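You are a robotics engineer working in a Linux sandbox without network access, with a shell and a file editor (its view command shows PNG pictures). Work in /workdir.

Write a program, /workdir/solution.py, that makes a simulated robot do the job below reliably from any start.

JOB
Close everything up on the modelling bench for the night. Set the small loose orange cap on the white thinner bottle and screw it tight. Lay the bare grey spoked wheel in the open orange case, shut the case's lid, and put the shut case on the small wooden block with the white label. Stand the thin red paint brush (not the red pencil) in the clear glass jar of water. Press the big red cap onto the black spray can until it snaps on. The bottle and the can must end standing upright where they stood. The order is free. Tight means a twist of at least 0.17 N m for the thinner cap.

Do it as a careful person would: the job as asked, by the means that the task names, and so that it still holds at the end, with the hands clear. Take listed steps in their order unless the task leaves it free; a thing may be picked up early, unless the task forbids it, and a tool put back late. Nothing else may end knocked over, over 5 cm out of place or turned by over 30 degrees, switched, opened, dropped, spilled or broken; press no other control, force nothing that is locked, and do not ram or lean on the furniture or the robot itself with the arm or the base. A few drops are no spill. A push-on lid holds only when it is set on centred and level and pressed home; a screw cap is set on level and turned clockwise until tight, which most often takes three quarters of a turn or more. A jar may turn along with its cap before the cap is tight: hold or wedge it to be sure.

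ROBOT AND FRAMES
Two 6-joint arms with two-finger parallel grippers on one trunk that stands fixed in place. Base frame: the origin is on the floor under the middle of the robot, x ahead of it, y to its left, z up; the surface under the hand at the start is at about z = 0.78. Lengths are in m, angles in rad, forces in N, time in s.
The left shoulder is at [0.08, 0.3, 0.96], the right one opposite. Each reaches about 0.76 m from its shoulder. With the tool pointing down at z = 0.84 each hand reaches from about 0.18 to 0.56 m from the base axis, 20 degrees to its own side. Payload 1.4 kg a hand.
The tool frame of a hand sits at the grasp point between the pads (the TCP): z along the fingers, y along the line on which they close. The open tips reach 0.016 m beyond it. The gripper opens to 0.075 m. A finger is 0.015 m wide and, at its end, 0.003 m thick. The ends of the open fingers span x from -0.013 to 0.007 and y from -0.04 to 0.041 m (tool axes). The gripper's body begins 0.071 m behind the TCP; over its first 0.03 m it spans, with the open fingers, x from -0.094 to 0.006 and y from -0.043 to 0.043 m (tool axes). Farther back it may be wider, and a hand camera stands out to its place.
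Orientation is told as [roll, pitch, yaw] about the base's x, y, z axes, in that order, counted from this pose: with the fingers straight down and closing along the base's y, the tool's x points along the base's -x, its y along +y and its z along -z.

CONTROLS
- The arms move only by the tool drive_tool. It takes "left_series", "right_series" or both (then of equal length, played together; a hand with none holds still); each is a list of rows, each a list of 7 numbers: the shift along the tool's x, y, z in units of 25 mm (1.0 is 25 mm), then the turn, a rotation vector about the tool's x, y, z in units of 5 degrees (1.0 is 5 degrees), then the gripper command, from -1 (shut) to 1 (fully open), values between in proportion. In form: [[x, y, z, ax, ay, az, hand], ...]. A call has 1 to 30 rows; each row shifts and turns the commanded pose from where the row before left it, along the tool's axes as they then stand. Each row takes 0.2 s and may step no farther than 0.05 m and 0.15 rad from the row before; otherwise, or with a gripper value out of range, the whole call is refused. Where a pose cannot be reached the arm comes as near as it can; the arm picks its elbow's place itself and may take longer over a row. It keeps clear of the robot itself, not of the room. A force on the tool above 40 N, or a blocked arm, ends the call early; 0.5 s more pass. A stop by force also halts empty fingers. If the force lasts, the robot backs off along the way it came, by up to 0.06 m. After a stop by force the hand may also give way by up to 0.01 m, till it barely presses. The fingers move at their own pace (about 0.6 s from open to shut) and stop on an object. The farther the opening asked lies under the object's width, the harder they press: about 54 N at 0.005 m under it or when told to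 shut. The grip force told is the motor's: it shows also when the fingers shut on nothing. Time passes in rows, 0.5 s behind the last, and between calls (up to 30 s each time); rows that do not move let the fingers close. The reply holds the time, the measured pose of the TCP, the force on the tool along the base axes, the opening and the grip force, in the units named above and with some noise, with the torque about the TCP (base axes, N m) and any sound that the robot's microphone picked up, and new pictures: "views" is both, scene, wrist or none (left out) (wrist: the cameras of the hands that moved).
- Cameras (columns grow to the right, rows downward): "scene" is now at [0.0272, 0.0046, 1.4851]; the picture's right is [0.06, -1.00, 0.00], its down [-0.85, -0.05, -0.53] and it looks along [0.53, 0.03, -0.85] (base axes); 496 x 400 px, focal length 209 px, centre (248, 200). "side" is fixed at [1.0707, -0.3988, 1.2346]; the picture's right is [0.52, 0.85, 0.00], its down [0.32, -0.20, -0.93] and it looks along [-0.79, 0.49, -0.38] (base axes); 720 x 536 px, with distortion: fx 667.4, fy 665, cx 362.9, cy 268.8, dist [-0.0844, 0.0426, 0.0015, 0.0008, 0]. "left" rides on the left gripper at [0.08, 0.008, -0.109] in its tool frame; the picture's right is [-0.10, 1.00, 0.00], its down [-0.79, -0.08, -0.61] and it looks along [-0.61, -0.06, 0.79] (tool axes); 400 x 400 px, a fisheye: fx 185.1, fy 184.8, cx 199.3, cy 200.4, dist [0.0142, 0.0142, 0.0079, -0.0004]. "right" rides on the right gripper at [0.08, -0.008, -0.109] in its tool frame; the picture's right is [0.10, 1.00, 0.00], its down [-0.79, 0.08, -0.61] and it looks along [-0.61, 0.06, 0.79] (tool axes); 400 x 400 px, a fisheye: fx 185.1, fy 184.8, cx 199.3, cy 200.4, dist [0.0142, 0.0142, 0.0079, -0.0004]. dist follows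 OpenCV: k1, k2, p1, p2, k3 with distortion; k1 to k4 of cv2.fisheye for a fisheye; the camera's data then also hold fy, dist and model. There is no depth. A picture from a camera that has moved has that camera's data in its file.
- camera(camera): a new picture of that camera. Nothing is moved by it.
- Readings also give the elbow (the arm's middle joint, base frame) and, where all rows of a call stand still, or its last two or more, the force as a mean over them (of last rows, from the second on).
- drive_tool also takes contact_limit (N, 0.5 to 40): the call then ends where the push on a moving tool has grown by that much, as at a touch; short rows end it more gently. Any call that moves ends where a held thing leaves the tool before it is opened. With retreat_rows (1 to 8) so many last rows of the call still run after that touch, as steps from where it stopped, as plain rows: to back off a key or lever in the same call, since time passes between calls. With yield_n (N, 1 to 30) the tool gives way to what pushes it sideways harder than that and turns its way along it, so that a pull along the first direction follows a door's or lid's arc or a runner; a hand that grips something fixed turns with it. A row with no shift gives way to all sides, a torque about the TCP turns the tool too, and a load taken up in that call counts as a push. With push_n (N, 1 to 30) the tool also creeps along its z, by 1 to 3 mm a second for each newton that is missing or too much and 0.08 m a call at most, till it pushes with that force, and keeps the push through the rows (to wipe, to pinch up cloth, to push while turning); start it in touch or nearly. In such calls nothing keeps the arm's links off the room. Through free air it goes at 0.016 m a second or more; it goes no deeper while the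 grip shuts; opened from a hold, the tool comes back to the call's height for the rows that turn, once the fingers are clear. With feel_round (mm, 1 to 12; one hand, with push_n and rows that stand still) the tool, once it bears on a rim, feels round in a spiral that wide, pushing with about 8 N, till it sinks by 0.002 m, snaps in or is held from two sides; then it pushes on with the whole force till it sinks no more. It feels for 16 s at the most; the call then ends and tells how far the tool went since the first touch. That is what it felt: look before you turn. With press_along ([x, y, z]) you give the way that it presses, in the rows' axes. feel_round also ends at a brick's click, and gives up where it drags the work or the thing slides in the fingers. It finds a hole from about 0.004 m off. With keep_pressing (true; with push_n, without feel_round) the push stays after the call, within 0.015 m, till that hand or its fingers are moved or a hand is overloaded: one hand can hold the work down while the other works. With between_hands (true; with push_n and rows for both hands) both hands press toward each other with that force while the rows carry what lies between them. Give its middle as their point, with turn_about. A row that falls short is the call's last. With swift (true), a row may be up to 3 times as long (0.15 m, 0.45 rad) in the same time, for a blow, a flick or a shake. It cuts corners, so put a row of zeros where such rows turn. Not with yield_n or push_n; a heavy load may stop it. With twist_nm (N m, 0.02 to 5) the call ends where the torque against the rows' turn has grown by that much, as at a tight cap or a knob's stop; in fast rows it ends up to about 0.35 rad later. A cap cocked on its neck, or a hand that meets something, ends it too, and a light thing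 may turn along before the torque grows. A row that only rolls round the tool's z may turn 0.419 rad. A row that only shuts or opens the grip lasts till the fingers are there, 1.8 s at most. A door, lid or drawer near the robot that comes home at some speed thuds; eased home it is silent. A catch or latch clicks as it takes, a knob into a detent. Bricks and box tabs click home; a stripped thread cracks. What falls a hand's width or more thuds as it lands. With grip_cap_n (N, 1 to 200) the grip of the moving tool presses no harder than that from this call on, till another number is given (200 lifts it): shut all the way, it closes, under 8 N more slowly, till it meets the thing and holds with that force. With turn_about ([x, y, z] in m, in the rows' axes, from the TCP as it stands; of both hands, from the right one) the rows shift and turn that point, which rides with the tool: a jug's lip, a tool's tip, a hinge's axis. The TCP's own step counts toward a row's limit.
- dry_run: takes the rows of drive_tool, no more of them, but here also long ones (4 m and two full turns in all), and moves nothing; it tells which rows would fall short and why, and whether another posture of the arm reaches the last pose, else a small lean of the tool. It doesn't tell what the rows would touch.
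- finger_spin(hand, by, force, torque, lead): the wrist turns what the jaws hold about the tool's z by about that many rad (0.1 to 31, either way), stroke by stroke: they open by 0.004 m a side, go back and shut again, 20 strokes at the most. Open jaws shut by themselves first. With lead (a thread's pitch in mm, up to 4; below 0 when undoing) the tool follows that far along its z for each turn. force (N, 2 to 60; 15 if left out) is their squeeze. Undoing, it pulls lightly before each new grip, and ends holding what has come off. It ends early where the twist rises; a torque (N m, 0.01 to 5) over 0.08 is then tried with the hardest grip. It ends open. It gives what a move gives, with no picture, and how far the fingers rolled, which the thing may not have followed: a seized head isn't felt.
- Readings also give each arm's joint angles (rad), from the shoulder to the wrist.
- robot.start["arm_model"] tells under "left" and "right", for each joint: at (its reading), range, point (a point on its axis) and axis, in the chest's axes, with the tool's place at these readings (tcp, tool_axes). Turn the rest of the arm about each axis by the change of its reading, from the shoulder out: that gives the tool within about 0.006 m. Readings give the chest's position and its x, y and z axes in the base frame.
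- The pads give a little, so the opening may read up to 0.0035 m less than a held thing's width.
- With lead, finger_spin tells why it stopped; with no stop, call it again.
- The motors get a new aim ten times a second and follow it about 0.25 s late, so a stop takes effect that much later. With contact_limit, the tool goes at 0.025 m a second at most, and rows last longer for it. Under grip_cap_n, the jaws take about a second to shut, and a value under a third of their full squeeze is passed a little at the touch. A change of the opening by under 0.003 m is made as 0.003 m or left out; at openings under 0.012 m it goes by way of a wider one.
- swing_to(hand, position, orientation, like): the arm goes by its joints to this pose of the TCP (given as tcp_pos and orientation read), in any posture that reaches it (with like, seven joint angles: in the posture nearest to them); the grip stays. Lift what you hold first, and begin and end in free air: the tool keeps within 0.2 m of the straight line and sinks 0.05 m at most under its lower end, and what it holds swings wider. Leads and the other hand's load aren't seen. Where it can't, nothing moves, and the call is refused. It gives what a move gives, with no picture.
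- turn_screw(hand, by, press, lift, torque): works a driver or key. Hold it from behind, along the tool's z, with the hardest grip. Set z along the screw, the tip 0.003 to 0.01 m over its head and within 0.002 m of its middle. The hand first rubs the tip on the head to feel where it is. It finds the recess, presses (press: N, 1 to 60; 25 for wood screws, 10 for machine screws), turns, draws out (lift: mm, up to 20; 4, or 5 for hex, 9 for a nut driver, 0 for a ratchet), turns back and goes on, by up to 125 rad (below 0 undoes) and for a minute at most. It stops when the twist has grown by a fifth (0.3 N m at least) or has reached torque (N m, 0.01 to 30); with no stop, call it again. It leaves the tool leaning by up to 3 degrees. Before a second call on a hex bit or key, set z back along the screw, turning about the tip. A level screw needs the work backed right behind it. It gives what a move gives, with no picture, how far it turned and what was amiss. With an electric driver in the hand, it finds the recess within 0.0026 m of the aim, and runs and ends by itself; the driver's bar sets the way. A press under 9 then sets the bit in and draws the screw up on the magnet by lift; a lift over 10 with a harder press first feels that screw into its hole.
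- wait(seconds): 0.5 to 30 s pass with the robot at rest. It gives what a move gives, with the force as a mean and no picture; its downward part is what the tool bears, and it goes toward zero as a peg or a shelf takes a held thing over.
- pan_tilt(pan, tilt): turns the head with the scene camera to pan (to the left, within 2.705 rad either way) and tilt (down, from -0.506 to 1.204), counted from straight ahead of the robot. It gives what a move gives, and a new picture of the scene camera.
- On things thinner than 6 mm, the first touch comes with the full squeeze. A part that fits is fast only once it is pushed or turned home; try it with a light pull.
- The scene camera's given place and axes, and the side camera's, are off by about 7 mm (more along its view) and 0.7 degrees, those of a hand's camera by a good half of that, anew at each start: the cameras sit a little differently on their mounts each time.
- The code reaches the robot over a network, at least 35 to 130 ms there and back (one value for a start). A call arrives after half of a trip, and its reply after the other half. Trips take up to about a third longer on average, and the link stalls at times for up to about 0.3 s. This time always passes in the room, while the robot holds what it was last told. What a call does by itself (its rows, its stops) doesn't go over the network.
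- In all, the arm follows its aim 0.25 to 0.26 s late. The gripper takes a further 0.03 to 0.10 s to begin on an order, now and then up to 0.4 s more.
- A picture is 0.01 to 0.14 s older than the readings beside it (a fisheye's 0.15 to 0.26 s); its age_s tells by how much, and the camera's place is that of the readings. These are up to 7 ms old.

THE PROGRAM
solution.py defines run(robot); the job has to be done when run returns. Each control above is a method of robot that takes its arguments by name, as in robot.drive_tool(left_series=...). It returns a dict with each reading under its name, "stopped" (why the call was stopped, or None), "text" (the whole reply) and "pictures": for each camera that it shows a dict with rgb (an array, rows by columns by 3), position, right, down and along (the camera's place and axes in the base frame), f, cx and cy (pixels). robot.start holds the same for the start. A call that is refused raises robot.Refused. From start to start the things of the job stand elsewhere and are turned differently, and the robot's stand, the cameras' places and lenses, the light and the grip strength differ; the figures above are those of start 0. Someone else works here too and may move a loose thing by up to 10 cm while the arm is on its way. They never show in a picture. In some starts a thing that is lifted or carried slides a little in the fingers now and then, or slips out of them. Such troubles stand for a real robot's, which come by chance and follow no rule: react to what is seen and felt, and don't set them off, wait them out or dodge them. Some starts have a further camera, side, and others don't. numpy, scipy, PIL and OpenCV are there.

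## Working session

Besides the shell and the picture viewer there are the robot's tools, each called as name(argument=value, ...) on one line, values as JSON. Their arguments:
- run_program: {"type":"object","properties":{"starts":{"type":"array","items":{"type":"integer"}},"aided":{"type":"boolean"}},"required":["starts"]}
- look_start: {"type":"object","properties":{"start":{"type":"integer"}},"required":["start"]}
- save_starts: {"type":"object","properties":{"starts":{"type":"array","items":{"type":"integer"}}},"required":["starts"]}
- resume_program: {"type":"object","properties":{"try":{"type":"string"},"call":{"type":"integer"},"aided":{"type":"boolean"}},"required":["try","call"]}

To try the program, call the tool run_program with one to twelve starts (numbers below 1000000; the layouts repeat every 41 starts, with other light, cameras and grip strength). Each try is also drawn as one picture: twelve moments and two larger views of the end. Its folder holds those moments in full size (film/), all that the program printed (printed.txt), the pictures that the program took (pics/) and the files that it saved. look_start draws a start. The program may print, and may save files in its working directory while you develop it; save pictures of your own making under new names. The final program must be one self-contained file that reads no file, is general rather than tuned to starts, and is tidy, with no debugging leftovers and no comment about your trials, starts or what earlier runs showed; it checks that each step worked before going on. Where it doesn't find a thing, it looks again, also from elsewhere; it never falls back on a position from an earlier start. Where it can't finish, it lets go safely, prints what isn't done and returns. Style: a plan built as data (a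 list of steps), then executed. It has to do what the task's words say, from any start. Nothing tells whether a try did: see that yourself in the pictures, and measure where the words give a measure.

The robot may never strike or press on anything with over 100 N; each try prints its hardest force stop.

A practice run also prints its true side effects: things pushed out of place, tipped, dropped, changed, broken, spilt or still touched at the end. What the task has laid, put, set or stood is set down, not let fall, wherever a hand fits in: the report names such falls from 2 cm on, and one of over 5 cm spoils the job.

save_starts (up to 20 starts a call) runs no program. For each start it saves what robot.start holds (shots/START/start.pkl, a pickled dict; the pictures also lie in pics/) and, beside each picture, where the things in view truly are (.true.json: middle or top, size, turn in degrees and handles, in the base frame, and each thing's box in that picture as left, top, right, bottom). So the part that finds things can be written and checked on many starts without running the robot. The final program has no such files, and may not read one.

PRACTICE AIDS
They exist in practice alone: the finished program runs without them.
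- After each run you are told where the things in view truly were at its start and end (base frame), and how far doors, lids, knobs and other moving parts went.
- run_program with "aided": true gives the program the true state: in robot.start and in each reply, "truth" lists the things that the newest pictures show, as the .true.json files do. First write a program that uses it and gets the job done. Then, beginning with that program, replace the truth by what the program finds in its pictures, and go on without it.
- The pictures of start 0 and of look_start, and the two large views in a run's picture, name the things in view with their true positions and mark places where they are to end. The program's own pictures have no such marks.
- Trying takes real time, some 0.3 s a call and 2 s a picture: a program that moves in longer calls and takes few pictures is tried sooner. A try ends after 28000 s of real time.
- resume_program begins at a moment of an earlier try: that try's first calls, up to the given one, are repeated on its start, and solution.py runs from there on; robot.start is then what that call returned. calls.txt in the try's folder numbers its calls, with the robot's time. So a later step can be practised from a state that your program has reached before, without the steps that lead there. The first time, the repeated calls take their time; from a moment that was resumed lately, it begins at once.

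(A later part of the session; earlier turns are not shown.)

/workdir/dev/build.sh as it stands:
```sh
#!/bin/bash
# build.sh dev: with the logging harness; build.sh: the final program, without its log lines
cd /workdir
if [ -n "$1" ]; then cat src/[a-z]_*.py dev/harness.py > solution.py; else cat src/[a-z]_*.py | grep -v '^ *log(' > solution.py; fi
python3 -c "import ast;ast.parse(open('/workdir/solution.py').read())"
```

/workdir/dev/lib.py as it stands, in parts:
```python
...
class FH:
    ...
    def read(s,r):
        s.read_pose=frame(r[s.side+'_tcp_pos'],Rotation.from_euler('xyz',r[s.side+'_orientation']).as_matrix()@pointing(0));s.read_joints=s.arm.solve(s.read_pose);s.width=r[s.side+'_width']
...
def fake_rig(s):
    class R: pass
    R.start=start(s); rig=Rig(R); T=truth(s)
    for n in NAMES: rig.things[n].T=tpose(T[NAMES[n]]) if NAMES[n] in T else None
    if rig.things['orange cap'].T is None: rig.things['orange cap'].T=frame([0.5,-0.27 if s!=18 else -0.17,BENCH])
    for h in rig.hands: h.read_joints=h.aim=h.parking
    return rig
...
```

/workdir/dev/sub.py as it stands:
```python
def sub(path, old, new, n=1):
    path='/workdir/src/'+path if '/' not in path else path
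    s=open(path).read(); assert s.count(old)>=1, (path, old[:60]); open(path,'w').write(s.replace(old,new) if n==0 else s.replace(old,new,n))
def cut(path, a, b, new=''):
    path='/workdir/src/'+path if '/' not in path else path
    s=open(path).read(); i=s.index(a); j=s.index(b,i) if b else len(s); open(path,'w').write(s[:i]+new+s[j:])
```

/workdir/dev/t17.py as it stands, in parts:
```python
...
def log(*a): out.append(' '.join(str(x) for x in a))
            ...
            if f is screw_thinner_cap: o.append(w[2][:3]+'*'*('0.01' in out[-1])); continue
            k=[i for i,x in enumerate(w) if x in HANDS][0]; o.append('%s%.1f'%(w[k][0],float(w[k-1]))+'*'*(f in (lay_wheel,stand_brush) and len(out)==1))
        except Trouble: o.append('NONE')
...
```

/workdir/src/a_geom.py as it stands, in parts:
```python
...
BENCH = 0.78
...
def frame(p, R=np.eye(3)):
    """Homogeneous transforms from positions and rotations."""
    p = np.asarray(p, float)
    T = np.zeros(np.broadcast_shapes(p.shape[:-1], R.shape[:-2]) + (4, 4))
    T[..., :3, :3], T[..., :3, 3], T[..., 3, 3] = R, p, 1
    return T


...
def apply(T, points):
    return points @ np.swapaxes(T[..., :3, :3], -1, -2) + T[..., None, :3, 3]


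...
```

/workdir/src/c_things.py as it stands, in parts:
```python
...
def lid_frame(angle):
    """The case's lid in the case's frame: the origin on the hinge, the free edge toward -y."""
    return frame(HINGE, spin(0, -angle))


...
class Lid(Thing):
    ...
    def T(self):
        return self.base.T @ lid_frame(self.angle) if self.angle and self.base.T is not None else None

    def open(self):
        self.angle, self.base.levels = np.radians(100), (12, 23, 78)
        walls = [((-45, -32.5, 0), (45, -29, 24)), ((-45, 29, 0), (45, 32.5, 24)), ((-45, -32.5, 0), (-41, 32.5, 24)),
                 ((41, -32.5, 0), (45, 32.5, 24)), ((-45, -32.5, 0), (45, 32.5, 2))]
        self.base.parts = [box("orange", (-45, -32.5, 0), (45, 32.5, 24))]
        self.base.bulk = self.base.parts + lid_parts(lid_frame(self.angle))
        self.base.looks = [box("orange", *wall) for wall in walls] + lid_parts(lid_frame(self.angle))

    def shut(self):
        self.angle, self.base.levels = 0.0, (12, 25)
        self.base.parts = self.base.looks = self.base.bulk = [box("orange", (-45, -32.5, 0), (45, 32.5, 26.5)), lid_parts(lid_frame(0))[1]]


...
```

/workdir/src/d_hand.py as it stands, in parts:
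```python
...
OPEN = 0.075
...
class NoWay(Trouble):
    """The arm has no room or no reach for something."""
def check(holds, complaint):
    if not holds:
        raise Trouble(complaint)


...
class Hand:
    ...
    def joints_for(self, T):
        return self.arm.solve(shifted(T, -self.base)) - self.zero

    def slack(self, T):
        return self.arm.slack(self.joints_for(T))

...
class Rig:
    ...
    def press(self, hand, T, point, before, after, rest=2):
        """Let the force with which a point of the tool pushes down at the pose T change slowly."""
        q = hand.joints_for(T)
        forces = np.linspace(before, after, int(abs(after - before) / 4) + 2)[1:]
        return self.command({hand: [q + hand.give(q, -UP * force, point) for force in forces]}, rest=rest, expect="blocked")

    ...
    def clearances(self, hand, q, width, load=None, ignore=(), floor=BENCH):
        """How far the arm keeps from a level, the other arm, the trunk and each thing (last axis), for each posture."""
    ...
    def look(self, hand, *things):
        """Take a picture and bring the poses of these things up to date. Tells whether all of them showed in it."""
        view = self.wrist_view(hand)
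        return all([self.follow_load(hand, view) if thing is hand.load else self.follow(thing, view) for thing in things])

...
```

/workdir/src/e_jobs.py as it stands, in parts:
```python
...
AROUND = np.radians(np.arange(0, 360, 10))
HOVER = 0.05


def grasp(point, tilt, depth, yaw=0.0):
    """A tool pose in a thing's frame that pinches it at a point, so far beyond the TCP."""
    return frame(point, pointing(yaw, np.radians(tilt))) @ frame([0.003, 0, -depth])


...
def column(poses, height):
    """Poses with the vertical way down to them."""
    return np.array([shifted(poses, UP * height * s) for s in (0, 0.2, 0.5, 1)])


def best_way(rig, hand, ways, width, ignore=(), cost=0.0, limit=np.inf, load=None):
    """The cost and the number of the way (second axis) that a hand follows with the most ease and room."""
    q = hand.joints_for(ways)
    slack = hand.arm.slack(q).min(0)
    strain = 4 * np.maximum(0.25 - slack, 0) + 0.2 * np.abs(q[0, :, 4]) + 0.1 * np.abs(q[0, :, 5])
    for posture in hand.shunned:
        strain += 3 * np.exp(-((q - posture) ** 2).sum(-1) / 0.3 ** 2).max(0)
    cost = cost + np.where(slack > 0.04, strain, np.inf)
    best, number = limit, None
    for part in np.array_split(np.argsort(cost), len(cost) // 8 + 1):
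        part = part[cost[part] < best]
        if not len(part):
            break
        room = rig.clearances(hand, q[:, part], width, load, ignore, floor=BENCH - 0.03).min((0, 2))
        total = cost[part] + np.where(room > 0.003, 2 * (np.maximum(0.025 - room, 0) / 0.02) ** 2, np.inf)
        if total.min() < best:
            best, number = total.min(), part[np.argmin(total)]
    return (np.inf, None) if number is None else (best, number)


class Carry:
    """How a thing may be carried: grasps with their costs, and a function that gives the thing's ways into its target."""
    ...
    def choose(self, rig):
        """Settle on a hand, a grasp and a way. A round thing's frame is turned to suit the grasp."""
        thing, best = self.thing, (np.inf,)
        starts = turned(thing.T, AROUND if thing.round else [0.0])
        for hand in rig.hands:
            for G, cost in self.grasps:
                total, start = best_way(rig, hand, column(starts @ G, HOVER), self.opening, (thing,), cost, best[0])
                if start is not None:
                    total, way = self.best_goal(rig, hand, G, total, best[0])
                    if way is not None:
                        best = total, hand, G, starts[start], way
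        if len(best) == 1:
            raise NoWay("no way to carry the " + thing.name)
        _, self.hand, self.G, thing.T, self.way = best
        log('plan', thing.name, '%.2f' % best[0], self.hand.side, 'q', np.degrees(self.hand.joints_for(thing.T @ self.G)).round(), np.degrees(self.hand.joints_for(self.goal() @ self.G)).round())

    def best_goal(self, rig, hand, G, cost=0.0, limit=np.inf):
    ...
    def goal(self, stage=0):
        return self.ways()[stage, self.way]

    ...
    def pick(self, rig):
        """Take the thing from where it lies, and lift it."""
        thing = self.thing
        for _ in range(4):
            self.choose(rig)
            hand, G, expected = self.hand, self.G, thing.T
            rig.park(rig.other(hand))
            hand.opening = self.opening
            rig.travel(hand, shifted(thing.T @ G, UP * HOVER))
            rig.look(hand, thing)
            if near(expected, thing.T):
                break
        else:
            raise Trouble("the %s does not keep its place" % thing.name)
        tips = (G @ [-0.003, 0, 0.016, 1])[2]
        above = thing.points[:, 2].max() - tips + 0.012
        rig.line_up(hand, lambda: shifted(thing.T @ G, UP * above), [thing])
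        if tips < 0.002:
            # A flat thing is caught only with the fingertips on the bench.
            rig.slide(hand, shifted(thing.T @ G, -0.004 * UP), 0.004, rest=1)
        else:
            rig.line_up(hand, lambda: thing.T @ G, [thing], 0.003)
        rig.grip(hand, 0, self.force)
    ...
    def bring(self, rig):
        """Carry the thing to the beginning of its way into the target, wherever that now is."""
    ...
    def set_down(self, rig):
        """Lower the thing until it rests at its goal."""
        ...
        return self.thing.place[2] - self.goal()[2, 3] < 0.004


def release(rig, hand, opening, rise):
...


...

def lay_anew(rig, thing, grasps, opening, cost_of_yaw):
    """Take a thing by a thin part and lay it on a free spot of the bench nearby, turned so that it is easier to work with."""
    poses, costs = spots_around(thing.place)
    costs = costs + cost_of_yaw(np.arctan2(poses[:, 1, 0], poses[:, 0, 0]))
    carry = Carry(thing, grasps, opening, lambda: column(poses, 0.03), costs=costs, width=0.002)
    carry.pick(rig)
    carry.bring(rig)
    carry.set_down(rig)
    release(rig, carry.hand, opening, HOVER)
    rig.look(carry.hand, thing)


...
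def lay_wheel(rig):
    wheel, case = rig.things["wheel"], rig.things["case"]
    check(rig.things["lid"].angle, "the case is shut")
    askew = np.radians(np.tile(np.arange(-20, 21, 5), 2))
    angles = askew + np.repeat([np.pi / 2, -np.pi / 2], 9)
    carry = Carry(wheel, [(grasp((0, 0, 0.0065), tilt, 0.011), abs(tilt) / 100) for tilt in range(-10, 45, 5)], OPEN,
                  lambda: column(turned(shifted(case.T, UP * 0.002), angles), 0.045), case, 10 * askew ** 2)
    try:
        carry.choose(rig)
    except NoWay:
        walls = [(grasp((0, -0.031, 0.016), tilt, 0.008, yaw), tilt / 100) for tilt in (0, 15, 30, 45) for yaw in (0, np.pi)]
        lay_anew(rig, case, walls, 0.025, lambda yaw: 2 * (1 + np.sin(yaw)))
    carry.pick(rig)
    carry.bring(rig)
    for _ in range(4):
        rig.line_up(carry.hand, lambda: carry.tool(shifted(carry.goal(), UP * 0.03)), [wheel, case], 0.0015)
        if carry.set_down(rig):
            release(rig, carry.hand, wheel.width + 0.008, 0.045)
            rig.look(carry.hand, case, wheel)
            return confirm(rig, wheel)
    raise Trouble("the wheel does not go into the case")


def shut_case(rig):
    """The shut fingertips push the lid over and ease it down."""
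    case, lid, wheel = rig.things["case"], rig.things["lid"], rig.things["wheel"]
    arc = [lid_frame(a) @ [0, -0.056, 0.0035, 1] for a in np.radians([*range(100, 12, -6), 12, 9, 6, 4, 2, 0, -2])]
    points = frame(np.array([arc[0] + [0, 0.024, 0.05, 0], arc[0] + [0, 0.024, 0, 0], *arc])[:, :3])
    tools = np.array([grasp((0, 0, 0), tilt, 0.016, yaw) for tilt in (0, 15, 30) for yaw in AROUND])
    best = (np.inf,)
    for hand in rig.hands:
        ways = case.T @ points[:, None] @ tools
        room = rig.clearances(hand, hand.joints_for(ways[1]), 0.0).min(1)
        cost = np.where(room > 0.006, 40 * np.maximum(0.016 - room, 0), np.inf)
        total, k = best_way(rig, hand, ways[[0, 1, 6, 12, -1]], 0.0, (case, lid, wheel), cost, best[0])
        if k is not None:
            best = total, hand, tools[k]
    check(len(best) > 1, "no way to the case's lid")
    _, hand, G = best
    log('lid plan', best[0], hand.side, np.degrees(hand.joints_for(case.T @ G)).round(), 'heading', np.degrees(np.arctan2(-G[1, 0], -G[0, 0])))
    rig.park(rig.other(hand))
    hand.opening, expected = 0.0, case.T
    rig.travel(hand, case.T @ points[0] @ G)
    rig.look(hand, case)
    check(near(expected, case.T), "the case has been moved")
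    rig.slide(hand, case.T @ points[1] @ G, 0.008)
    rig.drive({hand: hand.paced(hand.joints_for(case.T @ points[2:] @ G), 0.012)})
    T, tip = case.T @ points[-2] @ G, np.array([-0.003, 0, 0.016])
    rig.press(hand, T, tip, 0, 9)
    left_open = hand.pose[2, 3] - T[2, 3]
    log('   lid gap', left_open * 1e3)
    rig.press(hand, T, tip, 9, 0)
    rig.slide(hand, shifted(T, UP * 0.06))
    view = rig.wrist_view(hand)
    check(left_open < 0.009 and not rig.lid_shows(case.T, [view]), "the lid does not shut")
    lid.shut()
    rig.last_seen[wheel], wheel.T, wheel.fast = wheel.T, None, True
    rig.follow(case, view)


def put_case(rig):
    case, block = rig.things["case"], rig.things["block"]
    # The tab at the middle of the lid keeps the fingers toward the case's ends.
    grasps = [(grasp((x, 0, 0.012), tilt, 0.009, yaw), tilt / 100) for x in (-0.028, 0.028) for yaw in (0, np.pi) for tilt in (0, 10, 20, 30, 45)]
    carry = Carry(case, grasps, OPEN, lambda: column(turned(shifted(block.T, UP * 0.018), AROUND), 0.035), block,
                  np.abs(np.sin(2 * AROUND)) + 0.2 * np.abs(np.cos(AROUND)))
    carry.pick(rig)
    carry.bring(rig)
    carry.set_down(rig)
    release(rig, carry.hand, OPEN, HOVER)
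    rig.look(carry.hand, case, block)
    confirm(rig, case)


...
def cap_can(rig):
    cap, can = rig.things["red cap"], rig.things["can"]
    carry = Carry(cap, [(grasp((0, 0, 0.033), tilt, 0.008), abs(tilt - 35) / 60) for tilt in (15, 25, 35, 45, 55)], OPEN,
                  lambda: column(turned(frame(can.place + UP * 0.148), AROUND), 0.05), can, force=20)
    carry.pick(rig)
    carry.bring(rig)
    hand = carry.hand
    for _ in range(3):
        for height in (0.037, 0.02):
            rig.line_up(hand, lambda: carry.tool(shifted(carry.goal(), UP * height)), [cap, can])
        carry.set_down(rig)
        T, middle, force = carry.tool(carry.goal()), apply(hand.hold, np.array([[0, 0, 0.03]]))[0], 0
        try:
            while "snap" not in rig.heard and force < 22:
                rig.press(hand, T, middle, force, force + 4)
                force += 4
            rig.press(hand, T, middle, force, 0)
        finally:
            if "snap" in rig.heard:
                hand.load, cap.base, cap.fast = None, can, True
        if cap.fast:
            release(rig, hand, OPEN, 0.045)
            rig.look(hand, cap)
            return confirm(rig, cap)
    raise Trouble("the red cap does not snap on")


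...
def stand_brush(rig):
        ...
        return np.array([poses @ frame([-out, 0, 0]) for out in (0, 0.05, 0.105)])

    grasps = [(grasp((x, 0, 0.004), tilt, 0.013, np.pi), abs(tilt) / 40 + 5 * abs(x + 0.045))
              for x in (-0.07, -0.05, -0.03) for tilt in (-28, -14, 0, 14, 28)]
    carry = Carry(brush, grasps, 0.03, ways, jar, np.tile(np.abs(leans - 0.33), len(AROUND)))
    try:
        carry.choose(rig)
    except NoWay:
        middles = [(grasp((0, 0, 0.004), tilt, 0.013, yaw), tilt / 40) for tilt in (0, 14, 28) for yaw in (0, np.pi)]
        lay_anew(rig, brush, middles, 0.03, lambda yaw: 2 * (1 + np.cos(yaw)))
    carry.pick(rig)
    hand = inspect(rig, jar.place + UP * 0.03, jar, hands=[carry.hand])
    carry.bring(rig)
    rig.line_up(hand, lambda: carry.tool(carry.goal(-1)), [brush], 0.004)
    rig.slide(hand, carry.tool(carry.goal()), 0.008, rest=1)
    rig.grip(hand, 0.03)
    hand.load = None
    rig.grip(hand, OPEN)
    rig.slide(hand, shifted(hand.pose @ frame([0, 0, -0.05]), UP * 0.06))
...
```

View /workdir/view/a.png

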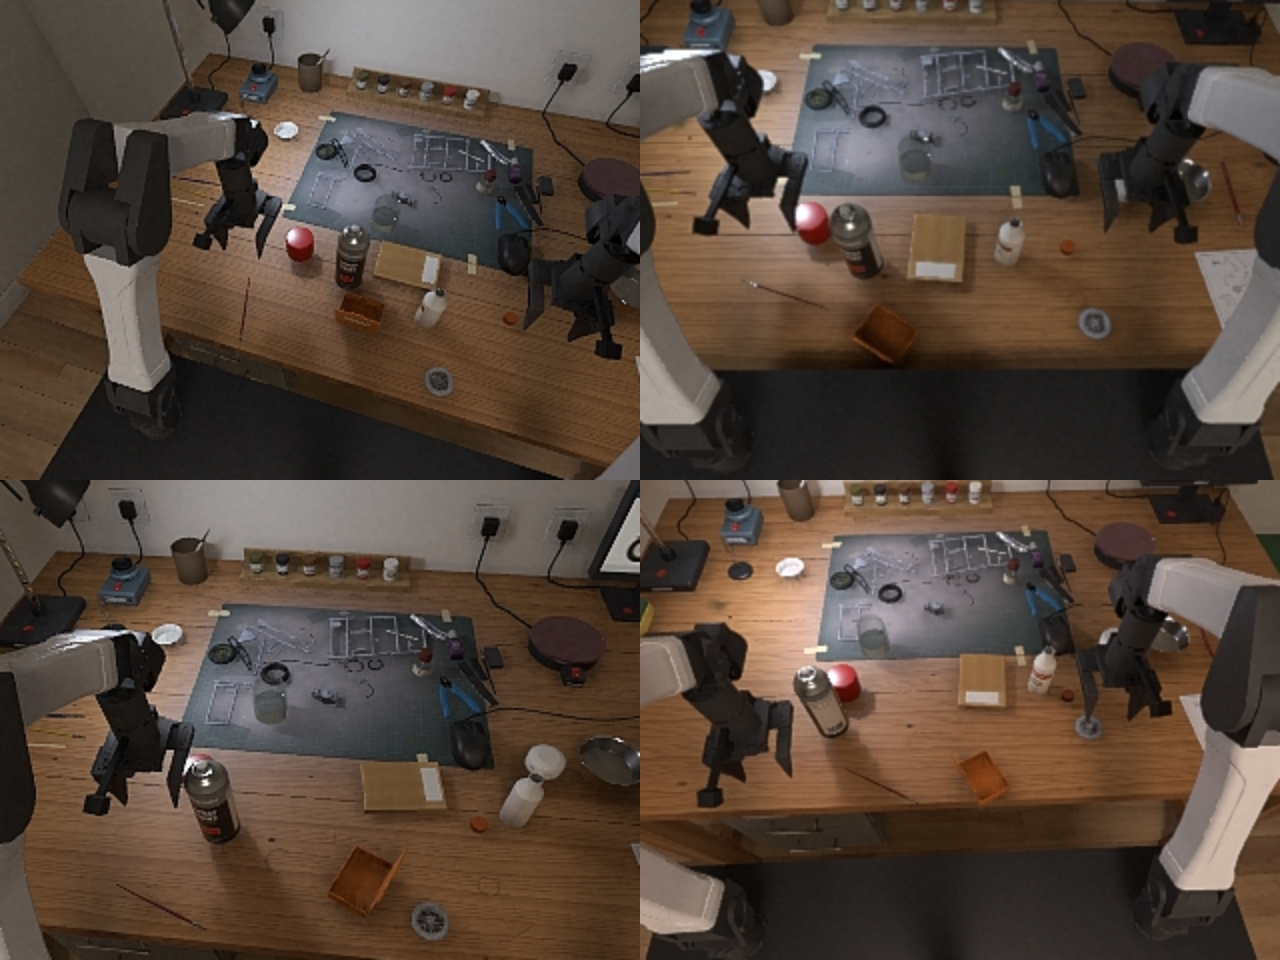

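```bash
cd /workdir; sed -i 's/frame(\[0.5,-0.27 if s!=18 else -0.17,BENCH\])/frame([0.46,-0.22,BENCH] if s==18 else [0.5,-0.27,BENCH])/' dev/lib.py
cat > dev/t38.py <<'EOF'
exec(open('/workdir/dev/lib.py').read())
def diag(rig,ways,labels,width,ignore,top=4):
    out=[]
    for hand in rig.hands:
        q=hand.joints_for(ways); slack=hand.arm.slack(q).min(0); k=np.flatnonzero(slack>0.0)
        names=['floor','other','trunk']+[t.name for t in rig.things.values() if t.T is not None and t not in ignore]
        for part in np.array_split(k,len(k)//16+1):
            if not len(part): continue
            room=rig.clearances(hand,q[:,part],width,None,ignore,floor=BENCH-0.03).min(0)
            for j,r in zip(part,room): out.append((min(r.min()/0.01,slack[j]/0.1),hand.side,labels[j],'slack %.2f room %.0f %s'%(slack[j],r.min()*1e3,names[r.argmin()]),np.degrees(q[0,j]).round()))
    for o in sorted(out,key=lambda o:-o[0])[:top]: print('  ',*o[1:])
D=np.degrees(AROUND).round()
rig=fake_rig(36); th=rig.things['red cap']
L=[(t,y,z) for t in (0,15,25,35,45,55,65,75) for y in D for z in (33,40)]
print('36 red cap'); diag(rig,column(np.array([th.T@grasp((0,0,z/1e3),t,0.008,np.radians(y)) for t,y,z in L]),0.05),L,OPEN,(th,),6)
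rig=fake_rig(6); th=rig.things['case']
L=[(t,y,p) for t in (-15,0,15,30,45) for p,ys in (((0,-31,16),(0,180)),((-30,-31,16),(0,180)),((30,-31,16),(0,180)),((43,-10,16),(90,270)),((-43,-10,16),(90,270)),((0,44,70),(0,180))) for y in ys]
print('6 case walls'); diag(rig,column(np.array([th.T@grasp(np.array(p)/1e3,t,0.008,np.radians(y)) for t,y,p in L]),0.05),L,0.025,(th,rig.things['lid']),6)
print('6 wheel in'); L=[(t,y) for t in range(-20,45,5) for y in list(range(70,115,5))+list(range(250,295,5))]
diag(rig,column(np.array([th.T@grasp((0,0,.0085),t,0.011,np.radians(y)) for t,y in L]),0.045),L,0.063,(th,rig.things['wheel']),4)
rig.things['lid'].shut(); print('6 shut case'); L=[(t,y,x) for t in (-20,-10,0,10,20,30,45) for y in (0,180) for x in (-35,-28,28,35)]
diag(rig,column(np.array([th.T@grasp((x/1e3,0,.012),t,0.009,np.radians(y)) for t,y,x in L]),0.05),L,OPEN,(th,),4)
rig=fake_rig(15); th=rig.things['case']; print('15 lid')
arc = [lid_frame(a) @ [0, -0.056, 0.0035, 1] for a in np.radians([100,70,40,0])]
points = frame(np.array([arc[0] + [0, 0.024, 0.05, 0], arc[0] + [0, 0.024, 0, 0], *arc])[:, :3])
L=[(t,y,x) for t in (-15,0,15,30,45) for y in D for x in (-30,0,30)]
diag(rig,th.T@points[:,None]@np.array([grasp((x/1e3,0,0),t,0.016,np.radians(y)) for t,y,x in L]),L,0.0,(th,rig.things['lid']),8)
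EOF
python3 dev/t38.py
```

```text
36 red cap
   left (15, np.float64(120.0), 40) slack 0.21 room 4 can [-11.  53.  61.  54. -10. -40.]
   left (15, np.float64(40.0), 40) slack 0.22 room 4 can [-10.  53.  61.  54.  10.  39.]
   left (15, np.float64(120.0), 33) slack 0.23 room 3 can [-11.  54.  62.  53. -10. -40.]
   left (15, np.float64(30.0), 33) slack 0.21 room 1 can [-10.  54.  61.  55.  11.  49.]
   left (15, np.float64(30.0), 40) slack 0.20 room 1 can [-10.  54.  60.  57.  11.  49.]
   left (15, np.float64(40.0), 33) slack 0.23 room 0 can [-10.  54.  62.  53.  10.  39.]
6 case walls
   right (30, 0, (0, 44, 70)) slack 0.60 room 43 can [ 46.  26. 103.  27. -19. -38.]
   right (15, 0, (0, 44, 70)) slack 0.44 room 40 can [ 51.  35.  86.  47.  -9. -37.]
   right (45, 0, (0, 44, 70)) slack 0.74 room 39 bottle [ 42.  20. 118.   7. -31. -36.]
   left (15, 180, (0, 44, 70)) slack 0.58 room 37 can [-44.  25. 102.  43.  11.  47.]
   left (0, 180, (0, 44, 70)) slack 0.35 room 41 can [-48.  34.  88.  58.   0.  44.]
   left (30, 180, (0, 44, 70)) slack 0.69 room 31 can [-38.  18. 114.  29.  24.  50.]
6 wheel in
   right (25, 270) slack 0.51 room -0 lid [50. 41. 91. 32. 20. 50.]
   left (25, 270) slack 0.67 room -0 lid [-44.  31. 109.  21. -16. -39.]
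   right (-15, 70) slack 0.29 room -0 lid [  57.   46.   86.   45.   15. -101.]
   left (20, 280) slack 0.61 room -0 can [-42.  35. 102.  30. -15. -49.]
6 shut case
   left (20, 180, -35) slack 0.54 room 14 can [-42.  39.  94.  34.  15.  49.]
   left (30, 180, -35) slack 0.62 room 11 can [-38.  35. 103.  23.  24.  50.]
   left (20, 180, -28) slack 0.55 room 10 can [-41.  38.  96.  34.  15.  49.]
   left (10, 180, -28) slack 0.46 room 10 can [-44.  43.  86.  44.   7.  48.]
15 lid
   left (-15, np.float64(250.0), 30) slack 0.25 room 20 can [-47.   7. 115.  73.  -2.   6.]
   right (30, np.float64(50.0), 30) slack 0.43 room 20 trunk [ 70.  33.  77.  45. -17. -33.]
   right (30, np.float64(60.0), 30) slack 0.39 room 19 trunk [ 69.  36.  73.  51. -22. -44.]
   left (-15, np.float64(240.0), 30) slack 0.26 room 19 trunk [-50.   6. 115.  73.  -3.  13.]
   right (45, np.float64(50.0), 30) slack 0.61 room 19 block [ 66.  24.  98.  21. -27. -31.]
   right (45, np.float64(60.0), 30) slack 0.55 room 19 block [ 65.  27.  92.  30. -34. -42.]
   right (30, np.float64(70.0), 30) slack 0.34 room 19 can [ 69.  39.  67.  58. -25. -55.]
   right (15, np.float64(40.0), 30) slack 0.18 room 19 trunk [ 74.  48.  49.  69.  -6. -23.]
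```

```bash
cd /workdir; python3 - <<'EOF'
s=open('/workdir/dev/t38.py').read()
exec(s[:s.index('rig=fake_rig(36)')])
rig=fake_rig(6); th=rig.things['case']
for p,ys in (((0,-31,16),(0,180)),((-30,-31,16),(0,180)),((30,-31,16),(0,180)),((43,-15,16),(90,270)),((-43,-15,16),(90,270))):
    L=[(t,y,p) for t in (-30,-15,0,15,30,45,60) for y in ys]
    diag(rig,column(np.array([th.T@grasp(np.array(p)/1e3,t,0.008,np.radians(y)) for t,y,p in L]),0.05),L,0.025,(th,),2)
EOF
```

```text
   left (0, 180, (0, -31, 16)) slack 0.33 room 0 can [-42.  51.  72.  57.   0.  50.]
   left (-15, 180, (0, -31, 16)) slack 0.05 room -0 can [-46.  64.  51.  76. -11.  45.]
   left (15, 180, (-30, -31, 16)) slack 0.42 room -1 can [-40.  45.  81.  44.  12.  51.]
   left (0, 180, (-30, -31, 16)) slack 0.24 room -9 can [-44.  56.  63.  62.   0.  48.]
   left (-15, 180, (30, -31, 16)) slack 0.18 room -2 can [-43.  58.  63.  69. -11.  48.]
   left (0, 180, (30, -31, 16)) slack 0.41 room -18 can [-39.  47.  80.  54.   0.  53.]
   left (60, 270, (43, -15, 16)) slack 0.55 room -1 lid [-47.  27. 143. -40. -38. -27.]
   right (60, 270, (43, -15, 16)) slack 0.64 room -1 lid [ 62.  44. 103.  -4.  51.  46.]
   left (0, 270, (-43, -15, 16)) slack 0.24 room 11 can [-40.  56.  62.  62.  -0. -38.]
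   left (15, 270, (-43, -15, 16)) slack 0.44 room 11 can [-44.  44.  84.  41. -10. -41.]
```

```bash
cd /workdir; python3 - <<'EOF'
exec(open('/workdir/dev/sub.py').read())
sub('e_jobs.py','''        total = cost[part] + np.where(room > 0.003, 2 * (np.maximum(0.025 - room, 0) / 0.02) ** 2, np.inf)
''','''        total = cost[part] + np.interp(room, [-0.003, 0.003, 0.005, 0.015, 0.025], [12, CRAMPED, 2, 0.5, 0], left=np.inf)
''')
sub('e_jobs.py','''HOVER = 0.05
''','''HOVER = 0.05
CRAMPED = 5.0                                         # the cost of a way that may graze something
''')
sub('e_jobs.py','''        if len(best) == 1:
            raise NoWay("no way to carry the " + thing.name)
        _, self.hand, self.G, thing.T, self.way = best
        log('plan', thing.name, '%.2f' % best[0], self.hand.side, 'q', np.degrees(self.hand.joints_for(thing.T @ self.G)).round(), np.degrees(self.hand.joints_for(self.goal() @ self.G)).round())
''','''        if len(best) > 1:
            _, self.hand, self.G, thing.T, self.way = best
            log('plan', thing.name, '%.2f' % best[0], self.hand.side, 'q', np.degrees(self.hand.joints_for(thing.T @ self.G)).round(), np.degrees(self.hand.joints_for(self.goal() @ self.G)).round())
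        return best[0]
''')
sub('e_jobs.py','''"""Settle on a hand, a grasp and a way. A round thing's frame is turned to suit the grasp."""''','''"""Settle on a hand, a grasp and a way, and tell their cost. A round thing's frame is turned to suit the grasp."""''')
sub('e_jobs.py','''            self.choose(rig)
            hand, G''','''            check(self.choose(rig) < np.inf, "no way to carry the " + thing.name)
            hand, G''')
sub('e_jobs.py','''def lay_anew(rig, thing, grasps, opening, cost_of_yaw):
    """Take a thing by a thin part and lay it on a free spot of the bench nearby, turned so that it is easier to work with."""
''','''def make_room(rig, job, thing, grasps, opening, cost_of_yaw):
    """If a carry would be cramped, first take a thing by a thin part and lay it on a free spot nearby, turned more handily."""
    cost = job.choose(rig)
    if cost < CRAMPED:
        return
''')
sub('e_jobs.py','''    carry.pick(rig)
    carry.bring(rig)
    carry.set_down(rig)
    release(rig, carry.hand, opening, HOVER)
    rig.look(carry.hand, thing)
''','''    if carry.choose(rig) < cost:
        carry.pick(rig)
        carry.bring(rig)
        carry.set_down(rig)
        release(rig, carry.hand, opening, HOVER)
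        rig.look(carry.hand, thing)
''')
cut('e_jobs.py','''    try:
        carry.choose(rig)
    except NoWay:
        walls''','''    carry.pick(rig)''','''    walls = [(grasp(point, tilt, 0.008, yaw + back), tilt / 100) for tilt in (0, 15, 30, 45) for back in (0, np.pi)
             for point, yaw in (((0, -0.031, 0.016), 0), ((0.043, -0.015, 0.016), np.pi / 2), ((-0.043, -0.015, 0.016), np.pi / 2))]
    make_room(rig, carry, case, walls, 0.025, lambda yaw: 1 + np.sin(yaw))
''')
cut('e_jobs.py','''    try:
        carry.choose(rig)
    except NoWay:
        middles''','''    carry.pick(rig)''','''    middles = [(grasp((0, 0, 0.004), tilt, 0.013, yaw), tilt / 40) for tilt in (0, 14, 28) for yaw in (0, np.pi)]
    make_room(rig, carry, brush, middles, 0.03, lambda yaw: 2 * (1 + np.cos(yaw)))
''')
sub('e_jobs.py','''    tools = np.array([grasp((0, 0, 0), tilt, 0.016, yaw) for tilt in (0, 15, 30) for yaw in AROUND])
''','''    tools = np.array([grasp((x, 0, 0), tilt, 0.016, yaw) for x in (0, -0.03, 0.03) for tilt in (-15, 0, 15, 30, 45) for yaw in AROUND[::2]])
''')
sub('e_jobs.py','''        cost = np.where(room > 0.006, 40 * np.maximum(0.016 - room, 0), np.inf)
''','''        cost = np.where(room > 0.004, 60 * np.maximum(0.016 - room, 0), np.inf) + 15 * np.abs(apply(tools, TIP[None])[:, 0, 0]) + 2 * (1 + tools[:, 2, 2])
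''')
sub('e_jobs.py','''    T, tip = case.T @ points[-2] @ G, np.array([-0.003, 0, 0.016])
    rig.press(hand, T, tip, 0, 9)''','''    T = case.T @ points[-2] @ G
    rig.press(hand, T, TIP, 0, 9)''')
sub('e_jobs.py','rig.press(hand, T, tip, 9, 0)','rig.press(hand, T, TIP, 9, 0)')
sub('e_jobs.py','tips = (G @ [-0.003, 0, 0.016, 1])[2]','tips = (G @ [*TIP, 1])[2]')
sub('e_jobs.py','''HOVER = 0.05
''','''HOVER = 0.05
TIP = np.array([-0.003, 0, 0.016])                    # the ends of the shut fingers, in the tool's frame
''')
sub('e_jobs.py','for x in (-0.028, 0.028) for yaw in (0, np.pi) for tilt in (0, 10, 20, 30, 45)]','for x in (-0.033, -0.026, 0.026, 0.033) for yaw in (0, np.pi) for tilt in (0, 10, 20, 30, 45)]')
sub('e_jobs.py','(grasp((x, 0, 0.012), tilt, 0.009, yaw), tilt / 100) for x','(grasp((x, 0, 0.012), tilt, 0.009, yaw), tilt / 100 + 30 * (abs(x) - 0.026))\n              for x')
sub('e_jobs.py','''    carry = Carry(cap, [(grasp((0, 0, 0.033), tilt, 0.008), abs(tilt - 35) / 60) for tilt in (15, 25, 35, 45, 55)], OPEN,''','''    carry = Carry(cap, [(grasp((0, 0, 0.033), tilt, 0.008), abs(tilt - 35) / 60) for tilt in (5, 10, 15, 25, 35, 45, 55)], OPEN,''')
EOF
sed -i "s/o.append('%s%.1f'%(w\[k\]\[0\],float(w\[k-1\]))+'\*'\*(f in (lay_wheel,stand_brush) and len(out)==1))/o.append('%s%.1f'%(w[k][0],float(w[k-1]))+'*'*(f in (lay_wheel,stand_brush) and len(out)!=2))/" dev/t17.py
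python3 dev/t17.py "range(40)" 1 & python3 dev/t17.py "range(40)" 2 > /tmp/b.txt; wait; echo; cat /tmp/b.txt
```

```text
3 r1.2 r2.1 r0.4 r0.7 l0.3 l0.4 2.4*
6 r0.3 l2.9* r1.0 r4.9 l0.1 l0.3 0.6
12 r0.4 r2.3 r0.4 l0.7 l1.4 l2.6 1.8*
15 r0.1 r2.0 l1.3 l2.3 l0.3 l1.1 0.5
16 r0.4 r2.4 l0.4 r0.4 l0.6 l1.1 0.2
23 r1.8 r2.2* l0.4 r0.6 l0.5 l0.3 0.1
28 r0.7 r2.0 r1.0 r2.1 l0.0 l0.2 2.6*
29 r0.3 l2.3 l0.3 l0.3 l0.0 l1.4 1.7*
31 r0.6 l2.6 r0.7 r2.3 l0.6 l2.8 0.2
33 r0.9 r3.3 r0.3 l0.4 l0.2 l0.3 2.0*
34 r0.1 l2.7 r0.4 l0.8 l0.2 l1.3 0.2
36 r1.6 r1.9 r0.2 r0.4 l3.2 l0.9 2.6*
39 r0.3 r1.8 l0.3 l0.8 l0.6 l3.0 0.9
59.80956721305847

3 r1.0 r2.1 l0.4 r0.7 l0.3 l0.4 2.7*
6 r0.3 l2.5* r0.7 r2.3 l0.2 l0.3 0.2
12 r0.3 r2.5 r0.4 l0.7 l1.8 l2.7 1.7*
15 r0.1 r2.0 l1.3 l2.7 l0.3 l1.1 0.3
16 r0.3 r2.3 l0.4 r0.4 l0.6 l0.9 0.1
21 r2.1 r2.0 l0.3 r0.9 l0.3 l0.2 2.3*
23 r1.3 r2.2* l0.3 l0.5 l0.5 l0.3 0.1
28 r0.7 r2.0 r0.7 r1.3 l0.0 l0.2 2.6*
29 r0.3 l2.3 l0.4 l0.5 l0.0 l1.4 1.6*
31 r0.6 l2.6 l0.6 r2.9 l0.7 l3.0 0.3
33 r0.7 r2.4 r0.3 l0.4 l0.2 l0.3 1.9*
34 r0.1 r2.7 r0.4 l0.8 l0.2 l1.0 0.2
36 r1.5 r1.9 r0.2 r0.5 l5.2 l0.9 3.1*
39 r0.3 r1.8 l0.3 l0.7 l0.5 l2.9 0.4
62.793821573257446
```

```bash
cd /workdir; dev/build.sh dev
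```

```text
(no output)
```

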